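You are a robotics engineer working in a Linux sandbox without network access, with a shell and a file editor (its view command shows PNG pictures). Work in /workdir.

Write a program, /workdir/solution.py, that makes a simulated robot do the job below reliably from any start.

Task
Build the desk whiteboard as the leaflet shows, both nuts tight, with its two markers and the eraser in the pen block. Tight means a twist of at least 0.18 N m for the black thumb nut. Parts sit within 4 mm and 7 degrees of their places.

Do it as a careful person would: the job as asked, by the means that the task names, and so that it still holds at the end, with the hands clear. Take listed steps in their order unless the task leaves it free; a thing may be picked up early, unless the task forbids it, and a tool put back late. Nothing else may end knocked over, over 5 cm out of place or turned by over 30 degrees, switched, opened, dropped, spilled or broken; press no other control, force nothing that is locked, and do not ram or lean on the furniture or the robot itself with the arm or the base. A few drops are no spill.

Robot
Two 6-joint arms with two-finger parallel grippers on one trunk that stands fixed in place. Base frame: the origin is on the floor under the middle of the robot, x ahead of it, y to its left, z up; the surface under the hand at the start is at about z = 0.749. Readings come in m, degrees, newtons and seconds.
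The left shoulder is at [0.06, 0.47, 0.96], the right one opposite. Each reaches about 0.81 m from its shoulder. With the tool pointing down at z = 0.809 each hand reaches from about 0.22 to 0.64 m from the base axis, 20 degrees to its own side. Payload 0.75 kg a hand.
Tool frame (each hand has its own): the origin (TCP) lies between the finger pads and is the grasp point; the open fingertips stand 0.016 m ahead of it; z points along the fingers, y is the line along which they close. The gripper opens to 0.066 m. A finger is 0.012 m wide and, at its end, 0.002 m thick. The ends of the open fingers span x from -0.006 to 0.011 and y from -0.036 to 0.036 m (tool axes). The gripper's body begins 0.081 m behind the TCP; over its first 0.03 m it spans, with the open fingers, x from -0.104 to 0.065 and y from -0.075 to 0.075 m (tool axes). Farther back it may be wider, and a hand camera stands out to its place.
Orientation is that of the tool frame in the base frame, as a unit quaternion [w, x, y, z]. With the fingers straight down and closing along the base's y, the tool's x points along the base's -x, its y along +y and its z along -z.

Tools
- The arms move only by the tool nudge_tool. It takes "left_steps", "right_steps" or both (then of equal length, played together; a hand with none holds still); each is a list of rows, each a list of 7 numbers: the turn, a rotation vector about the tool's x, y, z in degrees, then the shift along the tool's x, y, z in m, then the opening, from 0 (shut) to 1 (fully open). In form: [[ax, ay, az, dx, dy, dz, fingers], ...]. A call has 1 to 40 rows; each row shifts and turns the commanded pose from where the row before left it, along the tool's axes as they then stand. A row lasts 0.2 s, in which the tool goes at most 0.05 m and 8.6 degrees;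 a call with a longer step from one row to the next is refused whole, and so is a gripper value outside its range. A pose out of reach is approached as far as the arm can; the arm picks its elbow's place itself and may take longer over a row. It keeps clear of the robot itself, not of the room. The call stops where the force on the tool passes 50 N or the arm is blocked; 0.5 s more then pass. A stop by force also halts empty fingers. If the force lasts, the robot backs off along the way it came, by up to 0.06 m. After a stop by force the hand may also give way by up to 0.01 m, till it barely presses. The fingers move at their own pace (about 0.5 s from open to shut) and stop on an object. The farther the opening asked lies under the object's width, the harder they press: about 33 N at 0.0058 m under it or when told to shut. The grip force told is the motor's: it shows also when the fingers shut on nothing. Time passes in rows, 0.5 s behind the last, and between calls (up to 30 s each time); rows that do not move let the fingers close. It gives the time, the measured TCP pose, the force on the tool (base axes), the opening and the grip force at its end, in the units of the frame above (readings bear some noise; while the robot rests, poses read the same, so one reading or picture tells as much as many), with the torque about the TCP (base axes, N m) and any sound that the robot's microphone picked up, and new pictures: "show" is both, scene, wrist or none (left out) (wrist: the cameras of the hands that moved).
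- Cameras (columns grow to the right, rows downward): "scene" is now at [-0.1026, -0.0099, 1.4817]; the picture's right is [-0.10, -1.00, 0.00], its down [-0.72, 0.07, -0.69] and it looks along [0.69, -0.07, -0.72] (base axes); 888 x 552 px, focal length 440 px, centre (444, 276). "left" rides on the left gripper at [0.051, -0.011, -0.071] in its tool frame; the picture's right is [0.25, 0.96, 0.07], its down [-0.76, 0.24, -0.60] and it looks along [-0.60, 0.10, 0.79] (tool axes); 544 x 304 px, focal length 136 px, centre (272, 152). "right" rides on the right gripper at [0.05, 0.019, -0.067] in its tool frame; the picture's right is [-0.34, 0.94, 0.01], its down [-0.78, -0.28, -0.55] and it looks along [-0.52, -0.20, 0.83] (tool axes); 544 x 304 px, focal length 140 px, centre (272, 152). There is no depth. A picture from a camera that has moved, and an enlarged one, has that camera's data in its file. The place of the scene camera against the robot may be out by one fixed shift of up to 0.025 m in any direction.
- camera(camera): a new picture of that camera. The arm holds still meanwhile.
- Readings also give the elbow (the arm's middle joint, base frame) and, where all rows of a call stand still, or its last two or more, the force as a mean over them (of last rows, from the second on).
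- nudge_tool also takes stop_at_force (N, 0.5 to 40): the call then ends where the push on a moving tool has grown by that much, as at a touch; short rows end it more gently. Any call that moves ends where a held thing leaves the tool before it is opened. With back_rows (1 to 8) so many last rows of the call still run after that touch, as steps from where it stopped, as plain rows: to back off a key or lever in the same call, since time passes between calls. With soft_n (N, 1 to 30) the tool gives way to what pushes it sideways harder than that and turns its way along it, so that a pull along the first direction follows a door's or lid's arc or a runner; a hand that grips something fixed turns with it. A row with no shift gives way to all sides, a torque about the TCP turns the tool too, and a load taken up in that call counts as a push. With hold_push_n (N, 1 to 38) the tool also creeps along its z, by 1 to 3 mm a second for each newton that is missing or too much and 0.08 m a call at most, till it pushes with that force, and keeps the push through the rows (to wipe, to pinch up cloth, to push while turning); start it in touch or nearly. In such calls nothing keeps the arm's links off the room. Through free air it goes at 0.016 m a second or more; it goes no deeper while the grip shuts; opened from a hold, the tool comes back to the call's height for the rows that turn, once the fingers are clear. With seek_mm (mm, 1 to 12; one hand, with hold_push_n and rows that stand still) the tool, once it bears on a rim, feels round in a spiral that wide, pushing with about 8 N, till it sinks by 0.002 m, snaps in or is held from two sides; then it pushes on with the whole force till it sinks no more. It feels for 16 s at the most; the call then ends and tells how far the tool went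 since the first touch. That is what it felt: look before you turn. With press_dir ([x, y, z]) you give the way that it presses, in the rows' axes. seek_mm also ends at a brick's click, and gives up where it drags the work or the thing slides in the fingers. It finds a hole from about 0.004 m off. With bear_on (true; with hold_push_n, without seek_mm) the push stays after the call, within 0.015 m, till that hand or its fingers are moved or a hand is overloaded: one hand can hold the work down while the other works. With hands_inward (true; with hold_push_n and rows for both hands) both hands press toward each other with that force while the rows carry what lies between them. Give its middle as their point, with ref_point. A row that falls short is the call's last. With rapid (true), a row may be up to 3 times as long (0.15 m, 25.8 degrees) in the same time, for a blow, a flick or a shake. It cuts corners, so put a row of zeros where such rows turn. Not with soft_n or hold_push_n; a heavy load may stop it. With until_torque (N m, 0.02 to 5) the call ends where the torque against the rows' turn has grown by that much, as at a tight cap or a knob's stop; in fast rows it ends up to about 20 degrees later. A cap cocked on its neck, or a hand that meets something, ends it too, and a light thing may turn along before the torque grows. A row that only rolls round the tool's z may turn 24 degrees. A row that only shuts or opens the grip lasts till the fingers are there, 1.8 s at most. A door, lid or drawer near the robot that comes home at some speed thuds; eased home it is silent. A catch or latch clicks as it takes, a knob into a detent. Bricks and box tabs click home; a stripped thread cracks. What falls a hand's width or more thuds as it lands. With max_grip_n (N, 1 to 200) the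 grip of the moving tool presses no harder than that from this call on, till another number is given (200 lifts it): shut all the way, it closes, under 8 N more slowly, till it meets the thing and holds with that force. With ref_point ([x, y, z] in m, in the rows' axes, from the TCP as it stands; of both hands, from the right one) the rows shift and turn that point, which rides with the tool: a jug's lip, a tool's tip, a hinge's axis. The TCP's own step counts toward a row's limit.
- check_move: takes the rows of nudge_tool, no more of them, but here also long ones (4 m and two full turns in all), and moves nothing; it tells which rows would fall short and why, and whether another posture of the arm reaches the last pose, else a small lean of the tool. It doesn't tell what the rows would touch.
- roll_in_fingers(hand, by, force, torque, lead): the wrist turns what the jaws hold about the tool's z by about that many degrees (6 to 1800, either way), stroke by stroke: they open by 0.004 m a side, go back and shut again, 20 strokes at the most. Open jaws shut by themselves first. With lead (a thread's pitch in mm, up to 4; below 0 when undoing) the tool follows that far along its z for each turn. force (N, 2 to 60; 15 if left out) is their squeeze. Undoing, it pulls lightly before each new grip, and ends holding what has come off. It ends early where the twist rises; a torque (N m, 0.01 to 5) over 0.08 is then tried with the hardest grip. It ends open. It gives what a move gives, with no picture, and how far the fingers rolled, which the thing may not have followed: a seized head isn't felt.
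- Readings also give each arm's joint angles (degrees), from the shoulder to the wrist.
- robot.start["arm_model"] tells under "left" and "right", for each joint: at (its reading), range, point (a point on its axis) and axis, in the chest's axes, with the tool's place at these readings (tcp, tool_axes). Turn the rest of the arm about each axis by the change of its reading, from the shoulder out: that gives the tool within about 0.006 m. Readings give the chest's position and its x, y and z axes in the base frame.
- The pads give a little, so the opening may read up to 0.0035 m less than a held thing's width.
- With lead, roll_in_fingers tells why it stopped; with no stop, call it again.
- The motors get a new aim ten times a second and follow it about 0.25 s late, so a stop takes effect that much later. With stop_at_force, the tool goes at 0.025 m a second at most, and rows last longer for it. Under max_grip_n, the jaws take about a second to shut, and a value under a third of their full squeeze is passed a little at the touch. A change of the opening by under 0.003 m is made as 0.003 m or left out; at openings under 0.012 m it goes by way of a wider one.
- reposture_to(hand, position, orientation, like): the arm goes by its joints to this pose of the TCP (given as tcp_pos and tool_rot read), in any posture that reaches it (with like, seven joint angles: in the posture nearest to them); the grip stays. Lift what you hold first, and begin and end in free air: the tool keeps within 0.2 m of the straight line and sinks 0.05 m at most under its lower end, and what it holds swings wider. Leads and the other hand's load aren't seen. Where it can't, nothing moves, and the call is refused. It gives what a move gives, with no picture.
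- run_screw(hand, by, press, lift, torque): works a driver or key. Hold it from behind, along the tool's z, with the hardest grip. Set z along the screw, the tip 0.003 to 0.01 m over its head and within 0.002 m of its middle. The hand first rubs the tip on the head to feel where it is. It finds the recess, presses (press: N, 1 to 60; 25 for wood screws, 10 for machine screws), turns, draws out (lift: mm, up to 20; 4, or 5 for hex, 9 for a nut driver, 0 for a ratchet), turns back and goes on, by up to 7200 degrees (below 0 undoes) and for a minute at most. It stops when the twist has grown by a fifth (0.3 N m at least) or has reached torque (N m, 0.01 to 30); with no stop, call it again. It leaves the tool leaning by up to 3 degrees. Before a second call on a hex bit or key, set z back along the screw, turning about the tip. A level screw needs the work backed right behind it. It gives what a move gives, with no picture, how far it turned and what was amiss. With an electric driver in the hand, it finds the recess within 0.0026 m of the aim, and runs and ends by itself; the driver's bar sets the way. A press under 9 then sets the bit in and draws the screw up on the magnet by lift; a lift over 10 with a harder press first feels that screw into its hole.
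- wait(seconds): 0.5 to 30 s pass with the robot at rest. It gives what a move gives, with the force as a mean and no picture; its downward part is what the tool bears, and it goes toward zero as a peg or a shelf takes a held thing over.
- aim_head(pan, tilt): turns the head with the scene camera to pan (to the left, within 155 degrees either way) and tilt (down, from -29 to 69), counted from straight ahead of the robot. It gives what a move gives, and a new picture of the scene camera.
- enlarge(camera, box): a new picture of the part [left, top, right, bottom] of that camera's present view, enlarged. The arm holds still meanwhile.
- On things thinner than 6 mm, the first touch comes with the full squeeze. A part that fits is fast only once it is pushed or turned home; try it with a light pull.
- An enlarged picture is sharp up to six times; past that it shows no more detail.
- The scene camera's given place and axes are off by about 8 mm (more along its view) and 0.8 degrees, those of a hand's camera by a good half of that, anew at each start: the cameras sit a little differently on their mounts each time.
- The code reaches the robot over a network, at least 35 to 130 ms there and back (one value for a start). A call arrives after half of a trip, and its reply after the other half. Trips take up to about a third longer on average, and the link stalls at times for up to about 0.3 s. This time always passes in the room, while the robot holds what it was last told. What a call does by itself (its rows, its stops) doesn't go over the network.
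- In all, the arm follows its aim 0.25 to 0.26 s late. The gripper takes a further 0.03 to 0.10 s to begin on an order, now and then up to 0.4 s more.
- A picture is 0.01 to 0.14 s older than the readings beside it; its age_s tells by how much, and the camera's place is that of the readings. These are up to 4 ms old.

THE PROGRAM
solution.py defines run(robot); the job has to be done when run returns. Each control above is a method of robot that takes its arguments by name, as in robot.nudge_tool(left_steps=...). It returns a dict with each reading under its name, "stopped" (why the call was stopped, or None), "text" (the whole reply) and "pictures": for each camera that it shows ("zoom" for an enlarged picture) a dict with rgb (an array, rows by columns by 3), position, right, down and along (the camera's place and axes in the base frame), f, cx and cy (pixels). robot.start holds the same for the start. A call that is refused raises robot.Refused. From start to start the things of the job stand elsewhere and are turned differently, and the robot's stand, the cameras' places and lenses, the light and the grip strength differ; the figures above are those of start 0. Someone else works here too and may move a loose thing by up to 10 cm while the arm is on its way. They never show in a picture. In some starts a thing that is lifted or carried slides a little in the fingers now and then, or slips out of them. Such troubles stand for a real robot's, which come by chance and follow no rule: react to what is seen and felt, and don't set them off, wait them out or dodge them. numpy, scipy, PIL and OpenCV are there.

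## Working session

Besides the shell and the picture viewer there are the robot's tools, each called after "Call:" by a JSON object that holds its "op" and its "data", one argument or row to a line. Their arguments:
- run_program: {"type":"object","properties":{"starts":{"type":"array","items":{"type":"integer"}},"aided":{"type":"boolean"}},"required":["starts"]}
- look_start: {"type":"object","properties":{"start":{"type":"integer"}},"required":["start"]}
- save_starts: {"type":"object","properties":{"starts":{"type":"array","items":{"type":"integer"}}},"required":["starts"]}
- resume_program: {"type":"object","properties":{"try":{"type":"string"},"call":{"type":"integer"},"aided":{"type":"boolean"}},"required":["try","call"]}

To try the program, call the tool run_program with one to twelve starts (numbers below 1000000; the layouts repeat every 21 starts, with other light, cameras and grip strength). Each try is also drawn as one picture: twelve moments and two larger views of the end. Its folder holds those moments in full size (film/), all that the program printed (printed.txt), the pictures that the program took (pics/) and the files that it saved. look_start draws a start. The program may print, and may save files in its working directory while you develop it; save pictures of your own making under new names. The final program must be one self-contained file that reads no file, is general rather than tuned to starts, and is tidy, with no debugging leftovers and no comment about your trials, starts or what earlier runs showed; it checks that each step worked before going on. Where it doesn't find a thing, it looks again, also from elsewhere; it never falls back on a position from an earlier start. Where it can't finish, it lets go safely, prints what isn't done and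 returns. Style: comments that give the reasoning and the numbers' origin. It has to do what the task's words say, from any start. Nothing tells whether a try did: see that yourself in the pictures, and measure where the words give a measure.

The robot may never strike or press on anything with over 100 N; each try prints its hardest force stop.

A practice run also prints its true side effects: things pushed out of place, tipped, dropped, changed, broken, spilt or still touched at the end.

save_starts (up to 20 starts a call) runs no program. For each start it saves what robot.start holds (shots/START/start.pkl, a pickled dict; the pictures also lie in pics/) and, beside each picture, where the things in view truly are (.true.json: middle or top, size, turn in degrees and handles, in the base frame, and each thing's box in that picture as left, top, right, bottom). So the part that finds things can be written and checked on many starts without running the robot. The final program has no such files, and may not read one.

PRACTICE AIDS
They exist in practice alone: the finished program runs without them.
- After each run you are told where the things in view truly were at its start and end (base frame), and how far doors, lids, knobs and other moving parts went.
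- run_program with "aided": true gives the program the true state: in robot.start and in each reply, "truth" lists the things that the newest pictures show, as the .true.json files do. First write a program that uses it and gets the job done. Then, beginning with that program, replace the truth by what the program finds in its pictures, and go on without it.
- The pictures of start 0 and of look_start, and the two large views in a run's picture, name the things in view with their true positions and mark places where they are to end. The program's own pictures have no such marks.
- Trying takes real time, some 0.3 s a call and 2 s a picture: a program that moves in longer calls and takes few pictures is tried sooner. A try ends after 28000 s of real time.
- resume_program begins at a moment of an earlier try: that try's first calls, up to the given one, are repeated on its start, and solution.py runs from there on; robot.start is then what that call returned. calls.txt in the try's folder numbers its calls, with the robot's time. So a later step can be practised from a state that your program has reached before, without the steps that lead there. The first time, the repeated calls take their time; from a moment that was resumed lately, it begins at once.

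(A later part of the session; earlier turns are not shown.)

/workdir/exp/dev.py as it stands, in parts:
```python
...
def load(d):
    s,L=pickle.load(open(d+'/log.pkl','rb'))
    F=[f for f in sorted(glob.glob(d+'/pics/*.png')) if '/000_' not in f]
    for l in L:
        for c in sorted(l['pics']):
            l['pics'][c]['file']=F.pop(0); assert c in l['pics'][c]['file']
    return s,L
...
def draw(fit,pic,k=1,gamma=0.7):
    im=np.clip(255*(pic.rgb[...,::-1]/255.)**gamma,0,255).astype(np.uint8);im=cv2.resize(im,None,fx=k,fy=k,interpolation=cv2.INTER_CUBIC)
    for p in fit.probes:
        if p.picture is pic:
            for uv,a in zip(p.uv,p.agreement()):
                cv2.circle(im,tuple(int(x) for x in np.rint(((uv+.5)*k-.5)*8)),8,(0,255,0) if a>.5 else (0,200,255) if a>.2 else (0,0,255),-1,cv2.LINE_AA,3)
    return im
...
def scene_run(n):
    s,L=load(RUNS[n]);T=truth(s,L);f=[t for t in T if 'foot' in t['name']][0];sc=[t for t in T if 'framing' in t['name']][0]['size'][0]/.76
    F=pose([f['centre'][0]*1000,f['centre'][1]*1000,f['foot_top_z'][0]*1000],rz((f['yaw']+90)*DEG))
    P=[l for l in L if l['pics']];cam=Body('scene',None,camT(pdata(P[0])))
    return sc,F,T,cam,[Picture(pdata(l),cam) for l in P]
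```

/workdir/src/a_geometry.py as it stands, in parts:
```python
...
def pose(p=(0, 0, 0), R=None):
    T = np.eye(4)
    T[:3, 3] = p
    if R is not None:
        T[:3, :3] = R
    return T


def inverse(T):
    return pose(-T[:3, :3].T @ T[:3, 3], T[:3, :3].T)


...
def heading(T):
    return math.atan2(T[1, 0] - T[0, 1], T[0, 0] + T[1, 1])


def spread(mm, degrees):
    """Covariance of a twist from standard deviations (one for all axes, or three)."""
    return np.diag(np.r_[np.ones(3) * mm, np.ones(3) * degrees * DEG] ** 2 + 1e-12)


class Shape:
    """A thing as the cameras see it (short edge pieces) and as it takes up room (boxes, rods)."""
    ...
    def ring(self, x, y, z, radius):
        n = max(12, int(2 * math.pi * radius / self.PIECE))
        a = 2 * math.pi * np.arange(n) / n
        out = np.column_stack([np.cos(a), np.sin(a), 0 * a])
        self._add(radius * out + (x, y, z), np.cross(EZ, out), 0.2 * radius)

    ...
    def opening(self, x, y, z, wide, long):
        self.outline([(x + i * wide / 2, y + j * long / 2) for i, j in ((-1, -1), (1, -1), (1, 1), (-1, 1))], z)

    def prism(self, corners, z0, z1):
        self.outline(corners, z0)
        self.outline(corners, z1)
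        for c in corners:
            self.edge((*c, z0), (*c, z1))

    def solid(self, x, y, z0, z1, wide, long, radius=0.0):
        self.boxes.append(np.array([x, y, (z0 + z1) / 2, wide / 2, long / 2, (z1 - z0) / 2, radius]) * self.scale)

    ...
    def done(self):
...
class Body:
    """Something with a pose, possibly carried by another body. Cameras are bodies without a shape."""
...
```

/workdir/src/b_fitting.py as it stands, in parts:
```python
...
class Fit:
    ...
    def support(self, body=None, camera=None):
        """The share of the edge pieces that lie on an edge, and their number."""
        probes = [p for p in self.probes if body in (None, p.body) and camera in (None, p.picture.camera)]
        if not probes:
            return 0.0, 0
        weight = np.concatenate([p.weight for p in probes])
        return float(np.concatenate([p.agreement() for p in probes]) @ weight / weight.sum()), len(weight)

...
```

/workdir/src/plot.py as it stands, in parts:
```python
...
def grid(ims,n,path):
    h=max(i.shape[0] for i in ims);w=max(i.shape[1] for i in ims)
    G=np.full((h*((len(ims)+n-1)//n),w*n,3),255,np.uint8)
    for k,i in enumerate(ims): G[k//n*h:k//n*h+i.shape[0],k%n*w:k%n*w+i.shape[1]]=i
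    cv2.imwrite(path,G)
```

View /workdir/start0/pics/000_scene.png

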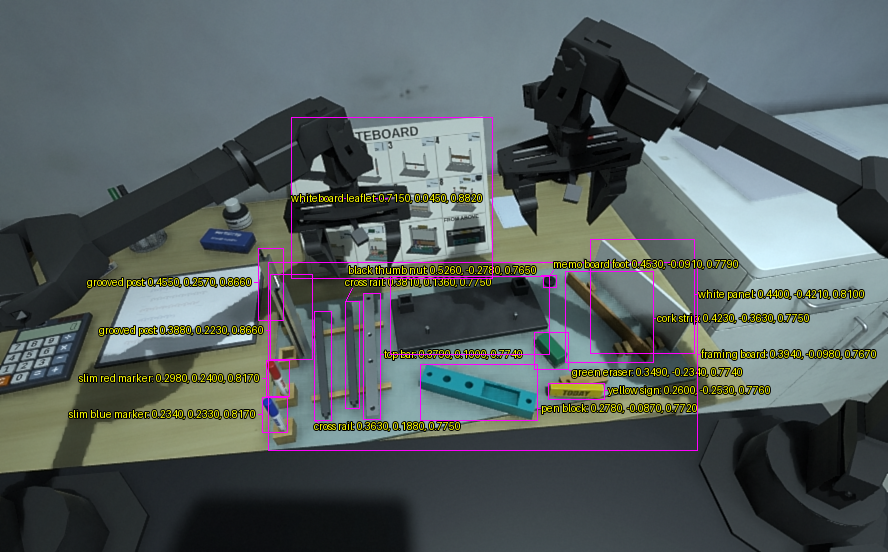

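View /workdir/v/leaf.png

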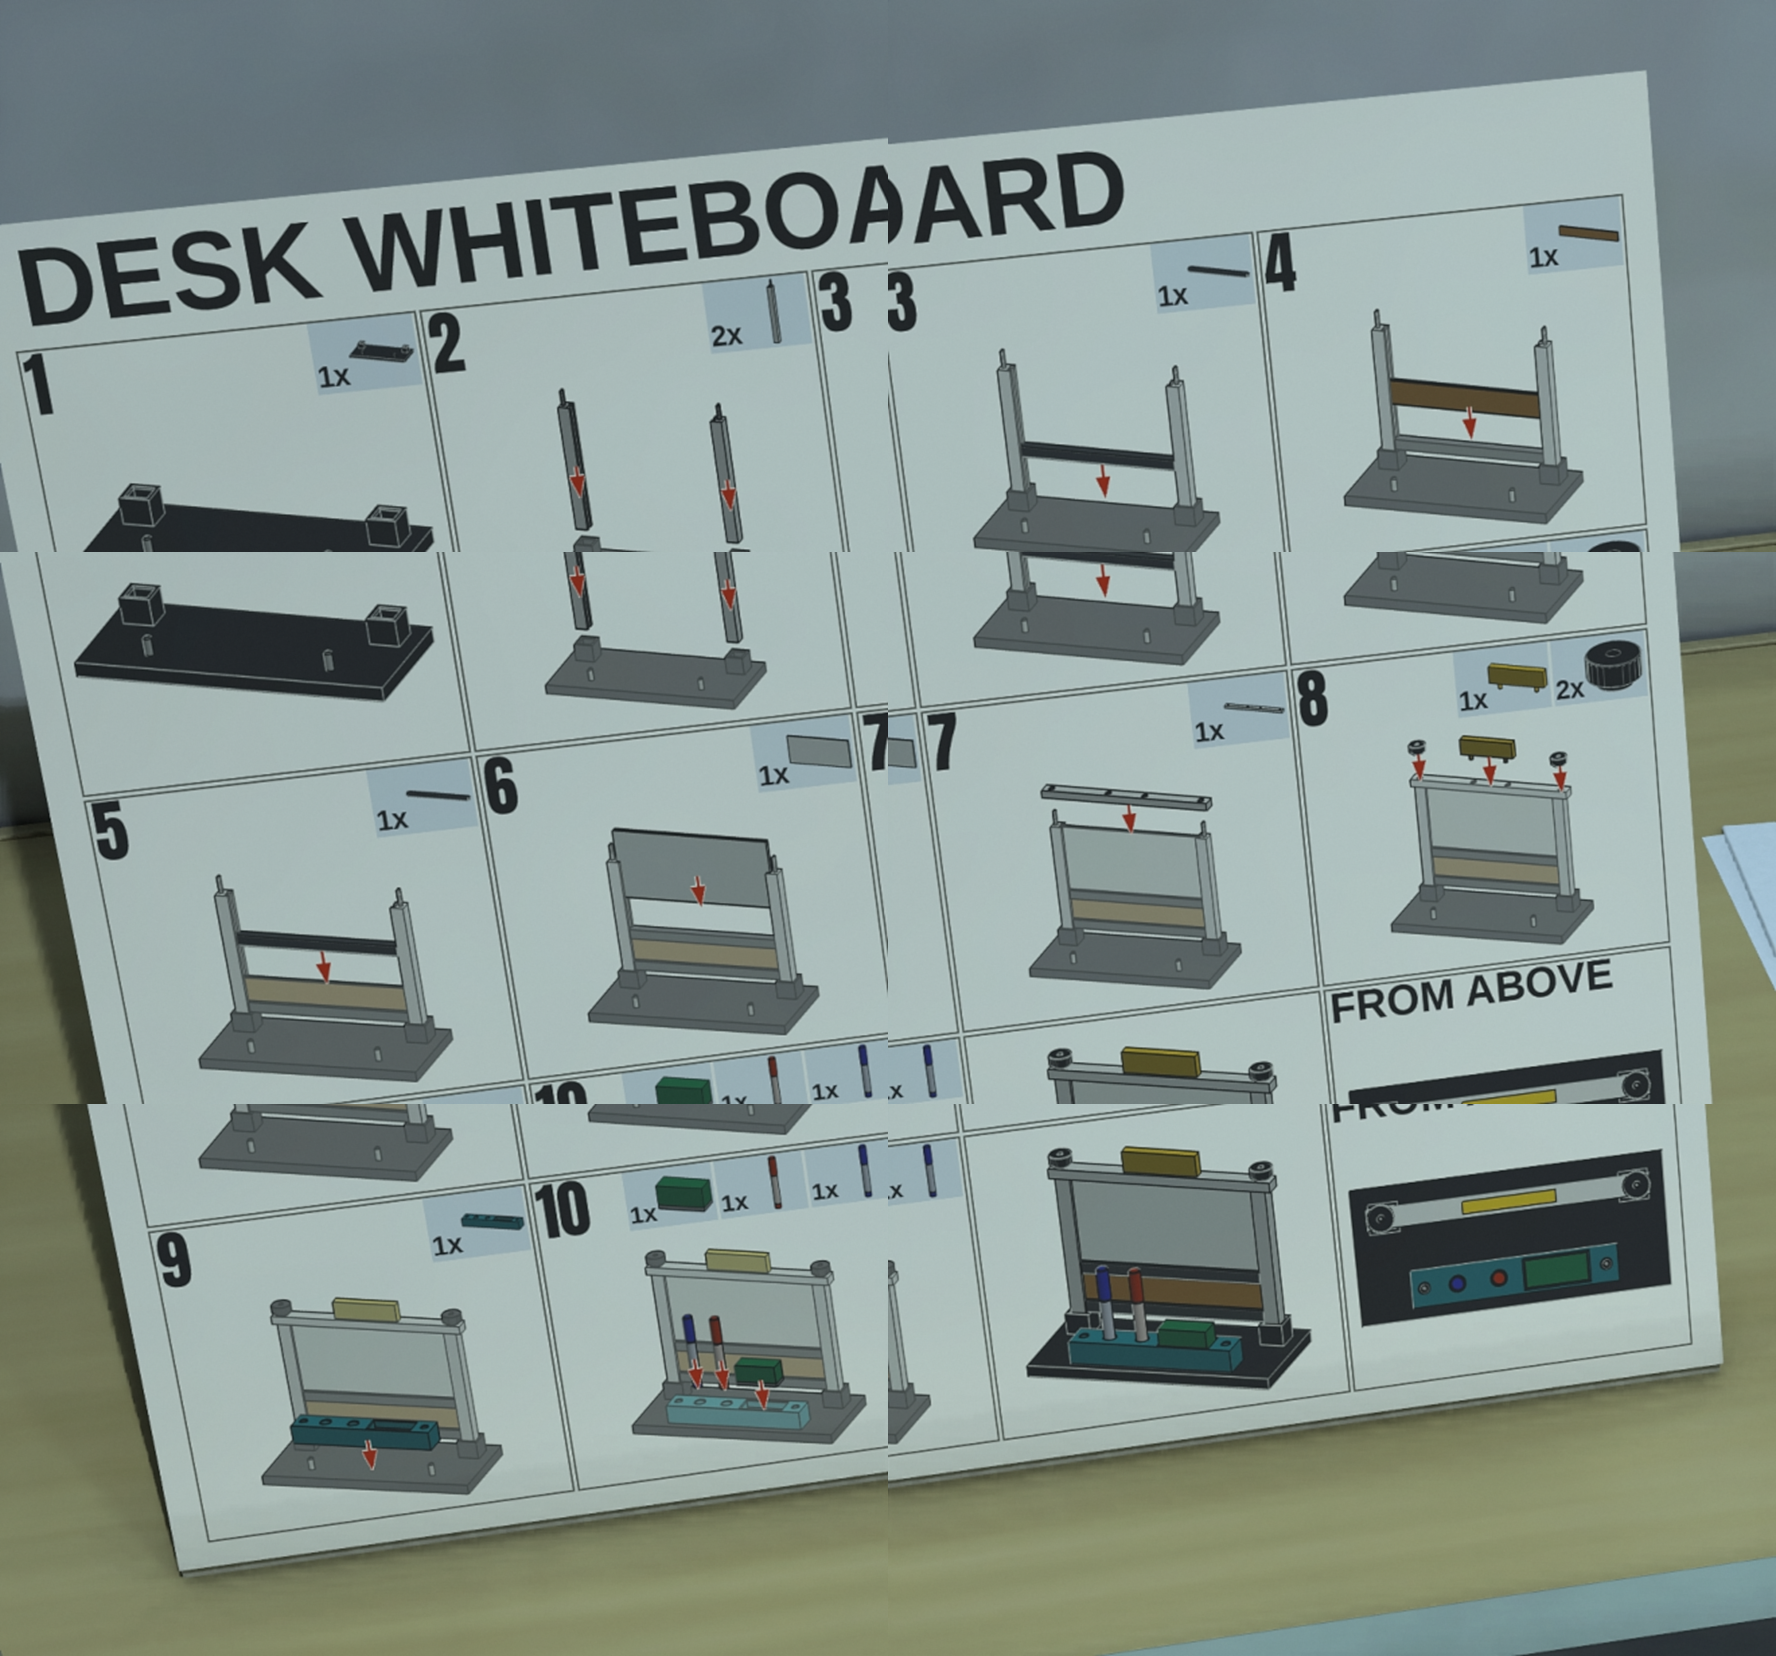

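View /workdir/v/q.png

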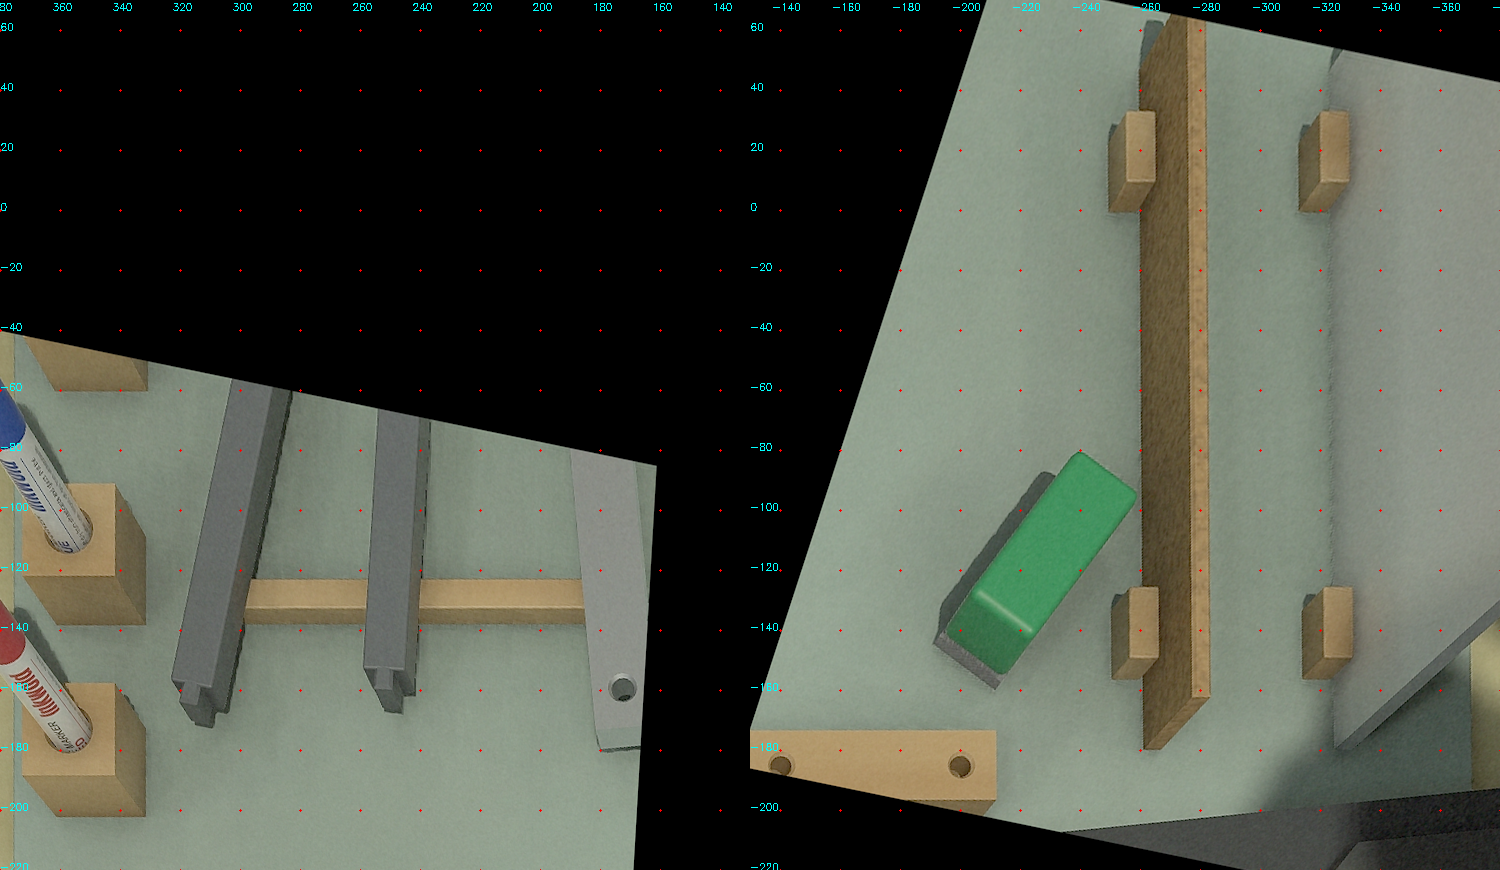

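```bash
cd /workdir && cat exp/e4.py exp/e3.py src/plot.py; ls runs/008_start0 runs/008_start0/pics runs/007_start8/pics runs/006_start3/pics; cat shots/0/pics/*scene*.true.json | head -60
```

```text
def run(robot):
    b=Bot(robot);T=robot.start['truth']
    g=lambda n:[np.array(t['centre']) for t in T if n in t['name']]
    rows={}
    for h in SG:
        p,R=b.cmd[h];p1=np.array([0.25,-0.62*SG[h],1.15]);d=R.T@(p1-p)
        rows[h+'_steps']=[[0,0,0,*(d/14),1]]*14;b.cmd[h]=(p1,R)
    b.call('nudge_tool',**rows)
    F=g('foot')[0]
    r=b.call('aim_head',pan=math.degrees(math.atan2(F[1],F[0]+.1)),tilt=47,tag='wide');pic=r['pictures']['scene']
    b.zoom('scene',pic,F+[-0.06,0,0.03],1.7,'all')
    for y in (0.2,-0.2): b.zoom('scene',pic,F+[-0.06,y,0.03],3,'half')
    for x in (0.08,-0.15):
        for y in (0.33,0.11,-0.11,-0.33): b.zoom('scene',pic,F+[x,y,0.0 if (x<0 or y<0.3) else 0.08],5.5,'tile')
    b.save()
def run(robot):
    b=Bot(robot);T=robot.start['truth']
    g=lambda n:[np.array(t['centre']) for t in T if n in t['name']]
    b.line('right',[0.3,-0.62,1.15],DOWN)
    b.line('left',[0.3,0.62,1.15],DOWN)
    r=b.call('camera',camera='scene',tag='wide');pic=r['pictures']['scene']
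    F=g('foot')[0]
    for n in ('foot','post','rail','top bar','pen block','sign','eraser','nut','marker','cork','panel'):
        for P in g(n):
            b.zoom('scene',pic,P,6,n)
    for P in g('post'): b.zoom('scene',pic,P+[0,0,0.08],6,'posttop')
    h='right'
    v=np.array([0.33,-0.02,1.08])-pic['position'];v/=np.linalg.norm(v)
    z=np.array([0,1.,0]);z-=v*(v@z);z/=np.linalg.norm(z)
    for op in (0.3,1):
      for k,x in enumerate((v,np.cross(z,v))):
        R=np.array([x,np.cross(z,x),z]).T
        b.jump(h,[0.33,0.05,1.08],R);b.line(h,[0.33,0.05,1.08],op=op);b.call('wait',seconds=1)
        b.zoom('scene',pic,b.cmd[h][0]-0.07*z,2.6,'hand')
        b.call('camera',camera='right',tag='fingers')
    b.save()
import numpy as np,cv2
COL=[(200,60,0),(0,0,220),(0,150,0),(160,0,160),(0,150,200),(90,90,90)]
def panel(series,w=420,h=260,title='',line=True):
    im=np.full((h,w,3),255,np.uint8)
    xs=np.concatenate([np.asarray(s[0],float) for s in series]);ys=np.concatenate([np.asarray(s[1],float) for s in series])
    x0,x1,y0,y1=xs.min(),xs.max()+1e-9,ys.min(),ys.max()+1e-9
    T=lambda x,y:(int(45+(x-x0)/(x1-x0)*(w-55)),int(h-20-(y-y0)/(y1-y0)*(h-40)))
    if y0<0<y1: cv2.line(im,T(x0,0),T(x1,0),(200,200,200))
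    for c,(x,y) in zip(COL*9,series):
        P=[T(a,b) for a,b in zip(x,y)]
        for p in P: cv2.circle(im,p,2,c,-1)
        if line: cv2.polylines(im,[np.array(P)],False,c)
    for t,p in((f'{y1:.3g}',(0,24)),(f'{y0:.3g}',(0,h-20)),(f'{x0:.4g}',(45,h-4)),(f'{x1:.4g}',(w-50,h-4)),(title,(w//3,12))): cv2.putText(im,t,p,0,0.4,(0,0,0))
    return im
def grid(ims,n,path):
    h=max(i.shape[0] for i in ims);w=max(i.shape[1] for i in ims)
    G=np.full((h*((len(ims)+n-1)//n),w*n,3),255,np.uint8)
    for k,i in enumerate(ims): G[k//n*h:k//n*h+i.shape[0],k%n*w:k%n*w+i.shape[1]]=i
    cv2.imwrite(path,G)
runs/006_start3/pics:
000_left.json
000_left.png
000_right.json
000_right.png
000_scene.json
000_scene.png
066_left.json
066_left.png
067_zoom.json
067_zoom.png
073_left.json
073_left.png
074_zoom.json
074_zoom.png
080_left.json
080_left.png
081_zoom.json
081_zoom.png
088_left.json
088_left.png
089_zoom.json
089_zoom.png
098_right.json
098_right.png
099_zoom.json
099_zoom.png
105_right.json
105_right.png
106_zoom.json
106_zoom.png
112_right.json
112_right.png
113_zoom.json
113_zoom.png
119_right.json
119_right.png
120_zoom.json
120_zoom.png
124_scene.json
124_scene.png
125_zoom.json
125_zoom.png
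127_scene.json
127_scene.png
128_zoom.json
128_zoom.png

runs/007_start8/pics:
000_left.json
000_left.png
000_right.json
000_right.png
000_scene.json
000_scene.png
004_scene.json
004_scene.png
005_zoom.json
005_zoom.png
006_zoom.json
006_zoom.png
007_zoom.json
007_zoom.png
008_zoom.json
008_zoom.png
009_zoom.json
009_zoom.png
010_zoom.json
010_zoom.png
011_zoom.json
011_zoom.png
012_zoom.json
012_zoom.png
013_zoom.json
013_zoom.png
014_zoom.json
014_zoom.png
015_zoom.json
015_zoom.png
016_zoom.json
016_zoom.png
017_zoom.json
017_zoom.png
018_zoom.json
018_zoom.png
019_zoom.json
019_zoom.png
020_zoom.json
020_zoom.png
021_zoom.json
021_zoom.png
026_zoom.json
026_zoom.png
027_right.json
027_right.png
032_zoom.json
032_zoom.png
033_right.json
033_right.png
038_zoom.json
038_zoom.png
039_right.json
039_right.png
044_zoom.json
044_zoom.png
045_right.json
045_right.png

runs/008_start0:
calls.txt
film
film.png
log.pkl
pics
printed.txt
solution.py

runs/008_start0/pics:
000_left.json
000_left.png
000_right.json
000_right.png
000_scene.json
000_scene.png
002_scene.json
002_scene.png
003_zoom.json
003_zoom.png
004_zoom.json
004_zoom.png
005_zoom.json
005_zoom.png
006_zoom.json
006_zoom.png
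007_zoom.json
007_zoom.png
008_zoom.json
008_zoom.png
009_zoom.json
009_zoom.png
010_zoom.json
010_zoom.png
011_zoom.json
011_zoom.png
012_zoom.json
012_zoom.png
013_zoom.json
013_zoom.png
{"time_s": 0.0, "things": [{"name": "grooved post", "centre": [0.455, 0.257, 0.866], "size": [0.018, 0.018, 0.216], "yaw": -174.0, "tilt": 0, "foot_top_z": [0.758, 0.974], "box": [258, 248, 283, 320]}, {"name": "grooved post", "centre": [0.388, 0.223, 0.866], "size": [0.018, 0.018, 0.216], "yaw": -11.0, "tilt": 0, "foot_top_z": [0.758, 0.974], "box": [270, 274, 312, 359]}, {"name": "cross rail", "centre": [0.363, 0.188, 0.775], "size": [0.23, 0.014, 0.014], "yaw": -170.0, "tilt": 0, "foot_top_z": [0.768, 0.782], "box": [314, 311, 331, 420]}, {"name": "cork strip", "centre": [0.423, -0.363, 0.775], "size": [0.23, 0.006, 0.035], "yaw": -157.0, "tilt": 0, "foot_top_z": [0.758, 0.792], "box": [565, 271, 653, 362]}, {"name": "cross rail", "centre": [0.381, 0.136, 0.775], "size": [0.23, 0.014, 0.014], "yaw": -174.0, "tilt": 0, "foot_top_z": [0.768, 0.782], "box": [345, 301, 359, 408]}, {"name": "white panel", "centre": [0.44, -0.421, 0.81], "size": [0.23, 0.006, 0.104], "yaw": -158.0, "tilt": 0, "foot_top_z": [0.758, 0.862], "box": [590, 239, 694, 353]}, {"name": "top bar", "centre": [0.379, 0.1, 0.774], "size": [0.269, 0.02, 0.012], "yaw": -177.0, "tilt": 0, "foot_top_z": [0.768, 0.78], "box": [363, 293, 380, 419]}, {"name": "yellow sign", "centre": [0.26, -0.253, 0.776], "size": [0.089, 0.012, 0.036], "yaw": 83.0, "tilt": 0, "foot_top_z": [0.758, 0.793], "box": [548, 383, 604, 399]}, {"name": "pen block", "centre": [0.278, -0.087, 0.772], "size": [0.198, 0.036, 0.028], "yaw": -112.0, "tilt": 0, "foot_top_z": [0.758, 0.786], "box": [420, 364, 537, 420]}, {"name": "slim blue marker", "centre":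 [0.234, 0.233, 0.817], "size": [0.014, 0.014, 0.111], "yaw": 133.0, "tilt": 0, "foot_top_z": [0.762, 0.873], "box": [262, 397, 287, 432]}, {"name": "slim red marker", "centre": [0.298, 0.24, 0.817], "size": [0.014, 0.014, 0.111], "yaw": 20.0, "tilt": 0, "foot_top_z": [0.762, 0.873], "box": [266, 360, 289, 396]}, {"name": "green eraser", "centre": [0.349, -0.234, 0.774], "size": [0.059, 0.026, 0.032], "yaw": -154.0, "tilt": 0, "foot_top_z": [0.758, 0.789], "box": [534, 332, 568, 369]}, {"name": "black thumb nut", "centre": [0.526, -0.278, 0.765], "size": [0.026, 0.026, 0.015], "yaw": -33.0, "tilt": 0, "foot_top_z": [0.758, 0.773], "box": [543, 275, 556, 287]}, {"name": "framing board", "centre": [0.394, -0.098, 0.767], "size": [0.752, 0.317, 0.037], "yaw": -84.0, "tilt": 0, "foot_top_z": [0.749, 0.786], "box": [268, 262, 697, 450]}, {"name": "memo board foot", "centre": [0.453, -0.091, 0.779], "size": [0.297, 0.129, 0.042], "yaw": -84.0, "tilt": 0, "foot_top_z": [0.758, 0.799], "box": [390, 276, 549, 354]}, {"name": "whiteboard leaflet", "centre": [0.715, 0.045, 0.882], "size": [0.42, 0.193, 0.265], "yaw": -84.0, "tilt": 0, "foot_top_z": [0.749, 1.014], "box": [291, 117, 492, 278]}]}
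```

```bash
cd /workdir && cat > /tmp/a.py <<'E'
exec(open('/workdir/exp/dev.py').read())
s,L=load('runs/007_start8')
P=[l for l in L if l['pics']]
print([(i,l['tag']) for i,l in enumerate(P)])
g=lambda im:np.clip(255*(im/255.)**0.65,0,255).astype(np.uint8)
ims=[g(cv2.imread(list(P[i]['pics'].values())[0]['file'])) for i in (1,6,7,8,16,17)]
grid(ims,2,'v/p.png')
E
python3 /tmp/a.py
```

```text
[(0, 'wide'), (1, 'foot'), (2, 'post'), (3, 'post'), (4, 'rail'), (5, 'rail'), (6, 'top bar'), (7, 'pen block'), (8, 'sign'), (9, 'eraser'), (10, 'nut'), (11, 'nut'), (12, 'marker'), (13, 'marker'), (14, 'cork'), (15, 'panel'), (16, 'posttop'), (17, 'posttop'), (18, 'hand'), (19, 'fingers'), (20, 'hand'), (21, 'fingers'), (22, 'hand'), (23, 'fingers'), (24, 'hand'), (25, 'fingers')]
```

View /workdir/v/p.png

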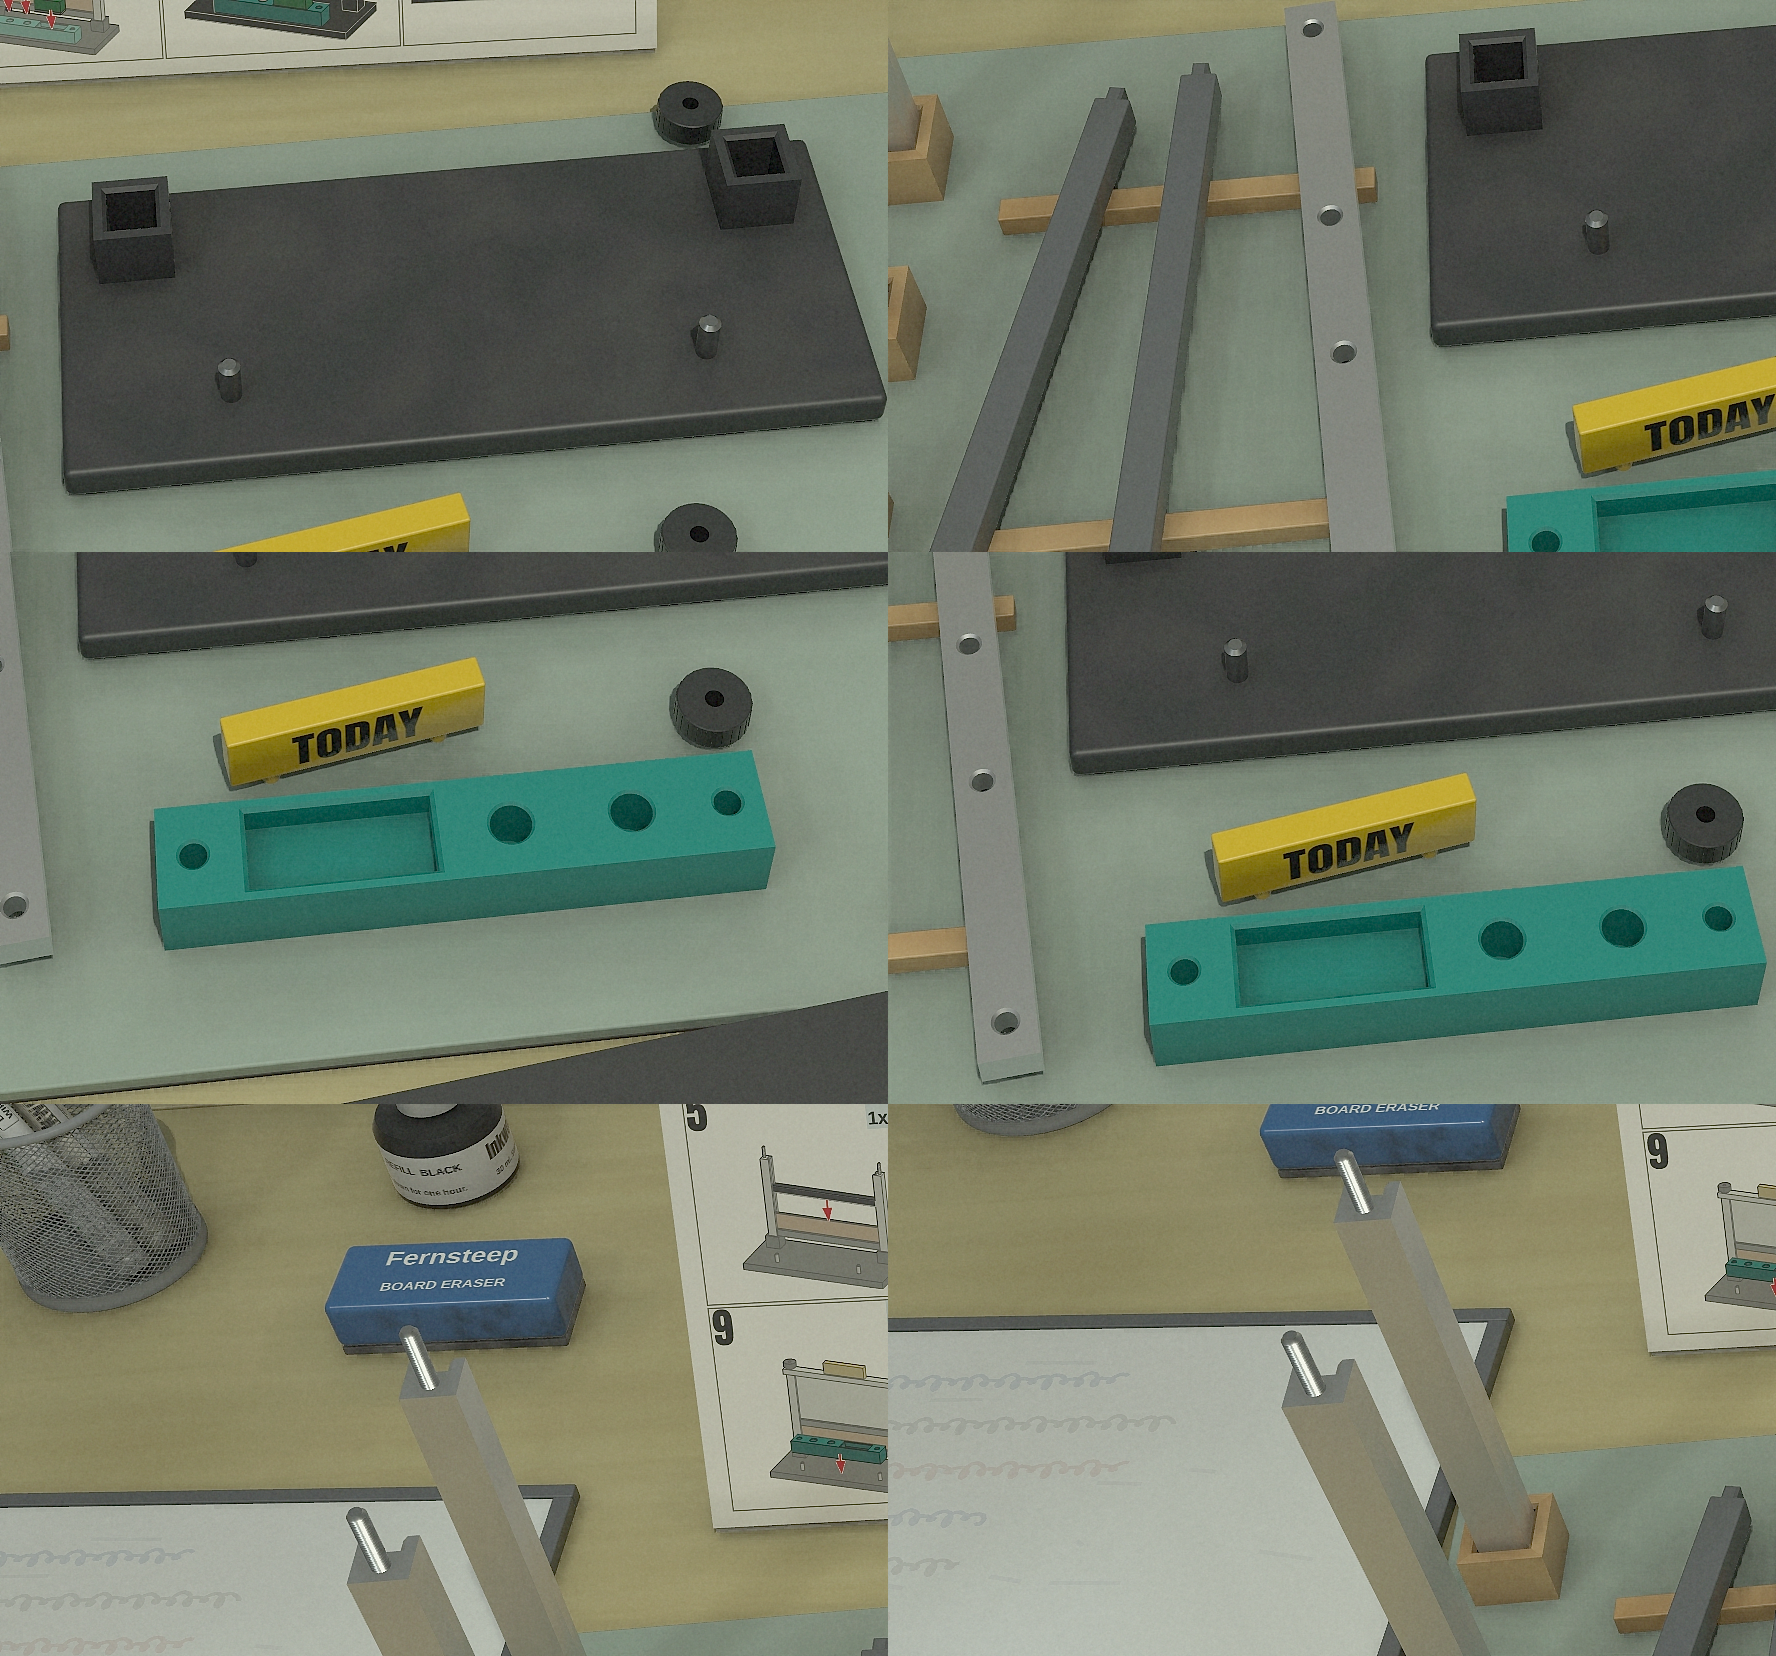

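```bash
cd /workdir && cat > exp/kitp.py <<'E'
DIM = dict(plate=12, plate_r=2.5, foot_w=130, foot_l=300, sock_x=35, sock_y=120, sock_w=29, sock_in=22, sock_in2=19, sock_ch=2, sock_top=42, pin_x=-35, pin_y=85, pin_r=4, pin_top=28, pin_r2=2.5,pin_ch=2,
           board_t=9, board_x=-60, board_w=320, board_l=760, board_r=2,
           post_w=18, post_h=196, stud_y=3, stud_r=3, stud_top=218.4, groove_w=7, groove_d=7,
           rail_w=14, rail_h=14, rail_l=220, tongue_w=5.5, tongue_l=232.4,
           cork_w=6.2, cork_l=232.4, cork_h=35, panel_w=6.2, panel_l=232.4, panel_h=105,
           bar_w=20, bar_l=272, bar_h=12, bar_y1=123, bar_y2=30, bar_r1=4.5, bar_r2=4.5,
           sign_w=12, sign_l=90, sign_z=10, sign_h=36, peg_y=30, peg_r=3, sign_r=0.8,
           block_w=36, block_l=200, block_h=28, bpin_y=85, bpin_r=5.5, hole_y1=55, hole_y2=15, hole_r=8.5, pock_y=-40, pock_w=30, pock_l=64, pock_z=18, pock_ch=1.5,
           mark_r=6.5, mark_h=112, cap_r=7, cap_z=72,
           er_w=26, er_l=60, er_h=32, er_r=2.5, felt=6, felt_w=26, felt_l=60,
           nut_r=13, nut_z=4, nut_h=15, nut_hole=3, collar_r=8,
           ph_x=40, ph_y=350, ph_w=30, ph_h=28, ph_in=22, mh_x1=-130, mh_x2=-195, mh_w=30, mh_h=28, mh_r=8.5,
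           be_x1=10, be_x2=-130, be_y=235, be_l=170, be_w=10, be_h=10,
           sl_x1=15, sl_x2=-140, sl_y1=-270, sl_y2=-335, sl_l=24, sl_w=10, sl_h=20, sl_off=9,
           sh_x=-188, sh_y=-170, sh_w=24, sh_l=84, sh_h=14)
import os
if os.path.exists('/workdir/exp/dim.json'): DIM.update(json.load(open('/workdir/exp/dim.json')))
def kit(s,d=None):
    d=type('D',(),d or DIM); S={}
    def new(n): S[n]=Shape(s); return S[n]
    f=new('foot'); f.box(0,0,0,d.plate,d.foot_w,d.foot_l,d.plate_r)
    for k in (-1,1):
        f.box(d.sock_x,k*d.sock_y,d.plate,d.sock_top,d.sock_w,d.sock_w); f.opening(d.sock_x,k*d.sock_y,d.sock_top,d.sock_in,d.sock_in)
        f.rod(d.pin_x,k*d.pin_y,d.plate,d.pin_top,d.pin_r,rings=(0,1))
    b=new('board'); b.box(d.board_x,0,-d.board_t,0,d.board_w,d.board_l,d.board_r)
    for x in (d.ph_x,-d.ph_x): b.box(x,d.ph_y,0,d.ph_h,d.ph_w,d.ph_w); b.opening(x,d.ph_y,d.ph_h,d.ph_in,d.ph_in)
    for x in (d.mh_x1,d.mh_x2): b.box(x,d.ph_y,0,d.mh_h,d.mh_w,d.mh_w); b.ring(x,d.ph_y,d.mh_h,d.mh_r)
    for x in (d.be_x1,d.be_x2): b.box(x,d.be_y,0,d.be_h,d.be_w,d.be_l)
    for x in (d.sl_x1,d.sl_x2):
        for y in (d.sl_y1,d.sl_y2):
            for k in (-1,1): b.box(x,y+k*d.sl_off,0,d.sl_h,d.sl_l,d.sl_w)
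    b.box(d.sh_x,d.sh_y,0,d.sh_h,d.sh_w,d.sh_l)
    p=new('post'); h=d.post_w/2; g=d.groove_w/2; e=-h+d.groove_d
    p.prism([(h,-h),(h,h),(-h,h),(-h,-h),(-g,-h),(-g,e),(g,e),(g,-h)],0,d.post_h)
    p.solid(0,(h+e)/2,0,d.post_h,2*h,h-e)
    for k in (-1,1): p.solid(k*(h+g)/2,0,0,d.post_h,h-g,2*h)
    p.rod(0,d.stud_y,d.post_h,d.stud_top,d.stud_r)
    r=new('rail'); r.box(0,0,0,d.rail_h,d.rail_w,d.rail_l)
    for k in (-1,1): r.box(0,k*(d.rail_l+d.tongue_l)/4,0,d.rail_h,d.tongue_w,(d.tongue_l-d.rail_l)/2)
    new('cork').box(0,0,0,d.cork_h,d.cork_w,d.cork_l); new('panel').box(0,0,0,d.panel_h,d.panel_w,d.panel_l)
    b=new('bar'); b.box(0,0,0,d.bar_h,d.bar_w,d.bar_l)
    for k in (-1,1): b.ring(0,k*d.bar_y1,d.bar_h,d.bar_r1); b.ring(0,k*d.bar_y2,d.bar_h,d.bar_r2)
    b=new('sign'); b.box(0,0,d.sign_z,d.sign_h,d.sign_w,d.sign_l,d.sign_r)
    for k in (-1,1): b.rod(0,k*d.peg_y,0,d.sign_z,d.peg_r,rings=(0,))
    b=new('block'); b.box(0,0,0,d.block_h,d.block_w,d.block_l)
    for k in (-1,1): b.ring(0,k*d.bpin_y,d.block_h,d.bpin_r)
    for y in (d.hole_y1,d.hole_y2): b.ring(0,y,d.block_h,d.hole_r)
    b.opening(0,d.pock_y,d.block_h,d.pock_w,d.pock_l)
    m=new('marker'); m.rod(0,0,0,d.cap_z,d.mark_r,rings=(0,)); m.rod(0,0,d.cap_z,d.mark_h,d.cap_r)
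    m=new('eraser'); m.box(0,0,d.felt,d.er_h,d.er_w,d.er_l,d.er_r); m.box(0,0,0,d.felt,d.felt_w,d.felt_l)
    m=new('nut'); m.rod(0,0,d.nut_z,d.nut_h,d.nut_r); m.rod(0,0,0,d.nut_z,d.collar_r,rings=(0,)); m.ring(0,0,d.nut_h,d.nut_hole)
    return {k:v.done() for k,v in S.items()}
KIND={'grooved post':'post','cross rail':'rail','cork strip':'cork','white panel':'panel','top bar':'bar','yellow sign':'sign','pen block':'block','slim blue marker':'marker','slim red marker':'marker','green eraser':'eraser','black thumb nut':'nut'}
def world(n):
    sc,F,T,cam,P=scene_run(n);S=kit(sc)
    foot=Body('foot',S['foot'],F);board=Body('board',S['board'],None,foot);B=[foot,board]
    for t in T:
        if t['name'] in KIND and t['tilt']<2:
            k=KIND[t['name']];B.append(Body(k,S[k],pose([t['centre'][0]*1e3,t['centre'][1]*1e3,t['foot_top_z'][0]*1e3],rz((t['yaw']+90)*DEG))))
            B[-1].truth=t
    return sc,cam,P,B
E
cat > /tmp/a.py <<'E'
exec(open('/workdir/exp/dev.py').read());exec(open('/workdir/exp/kitp.py').read())
sc,cam,P,B=world(8)
print(sc)
f=Fit(P[1:2],B,B,{cam:spread(15,1.2)},tries=24);print(f.support())
f=Fit(P[4:],B,B,{cam:spread(3,.3)},tries=12);print(f.support())
for b in B: print(b.name,f.support(b),(inverse(B[0].T)@b.T)[:3,3]/sc,heading(inverse(B[0].T)@b.T)/DEG)
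grid([draw(f,P[i]) for i in (4,5,6,7,8,9,10,11)],2,'v/p.png')
E
python3 /tmp/a.py
```

```text
0.9986842105263158
(0.5825790886554209, 1041)
(0.4011691391191688, 4514)
foot (0.4391291367529386, 628) [0. 0. 0.] 0.0
board (0.31248978871962635, 1422) [0. 0. 0.] 0.0
post (0.2379844178759656, 194) [ 37.69 350.31   0.  ] -90.0
post (0.4196474200019468, 172) [-41.82 350.01   0.  ] -90.0
rail (0.4708734313914732, 216) [-61.64 289.53  10.01] -101.00000000000003
cork (0.45982853501437626, 257) [ -58.22 -269.91    0.  ] -90.0
rail (0.5310695644340193, 315) [-54.73 242.94  10.01] 87.0
panel (0.4286349526998456, 175) [ -58.39 -335.37    0.  ] -90.0
bar (0.42481531933967, 316) [-47.35 182.29  10.01] -85.0
sign (0.5077222591913043, 95) [-113.57   55.52    0.  ] 10.000000000000004
block (0.4998912073269088, 343) [-159.64   24.5     0.  ] 180.0
marker (0.40778558732110587, 34) [-122.33  349.6     4.01] 24.0
marker (0.2546572974499297, 38) [-186.69  348.88    4.01] -112.99999999999999
eraser (0.31878623549169166, 188) [-122.42 -224.3     0.  ] 53.00000000000001
nut (0.6515088279489131, 59) [  88.82 -107.46    0.  ] -126.0
nut (0.5798683657282527, 62) [-112.43  -70.21    0.  ] 80.00000000000001
```

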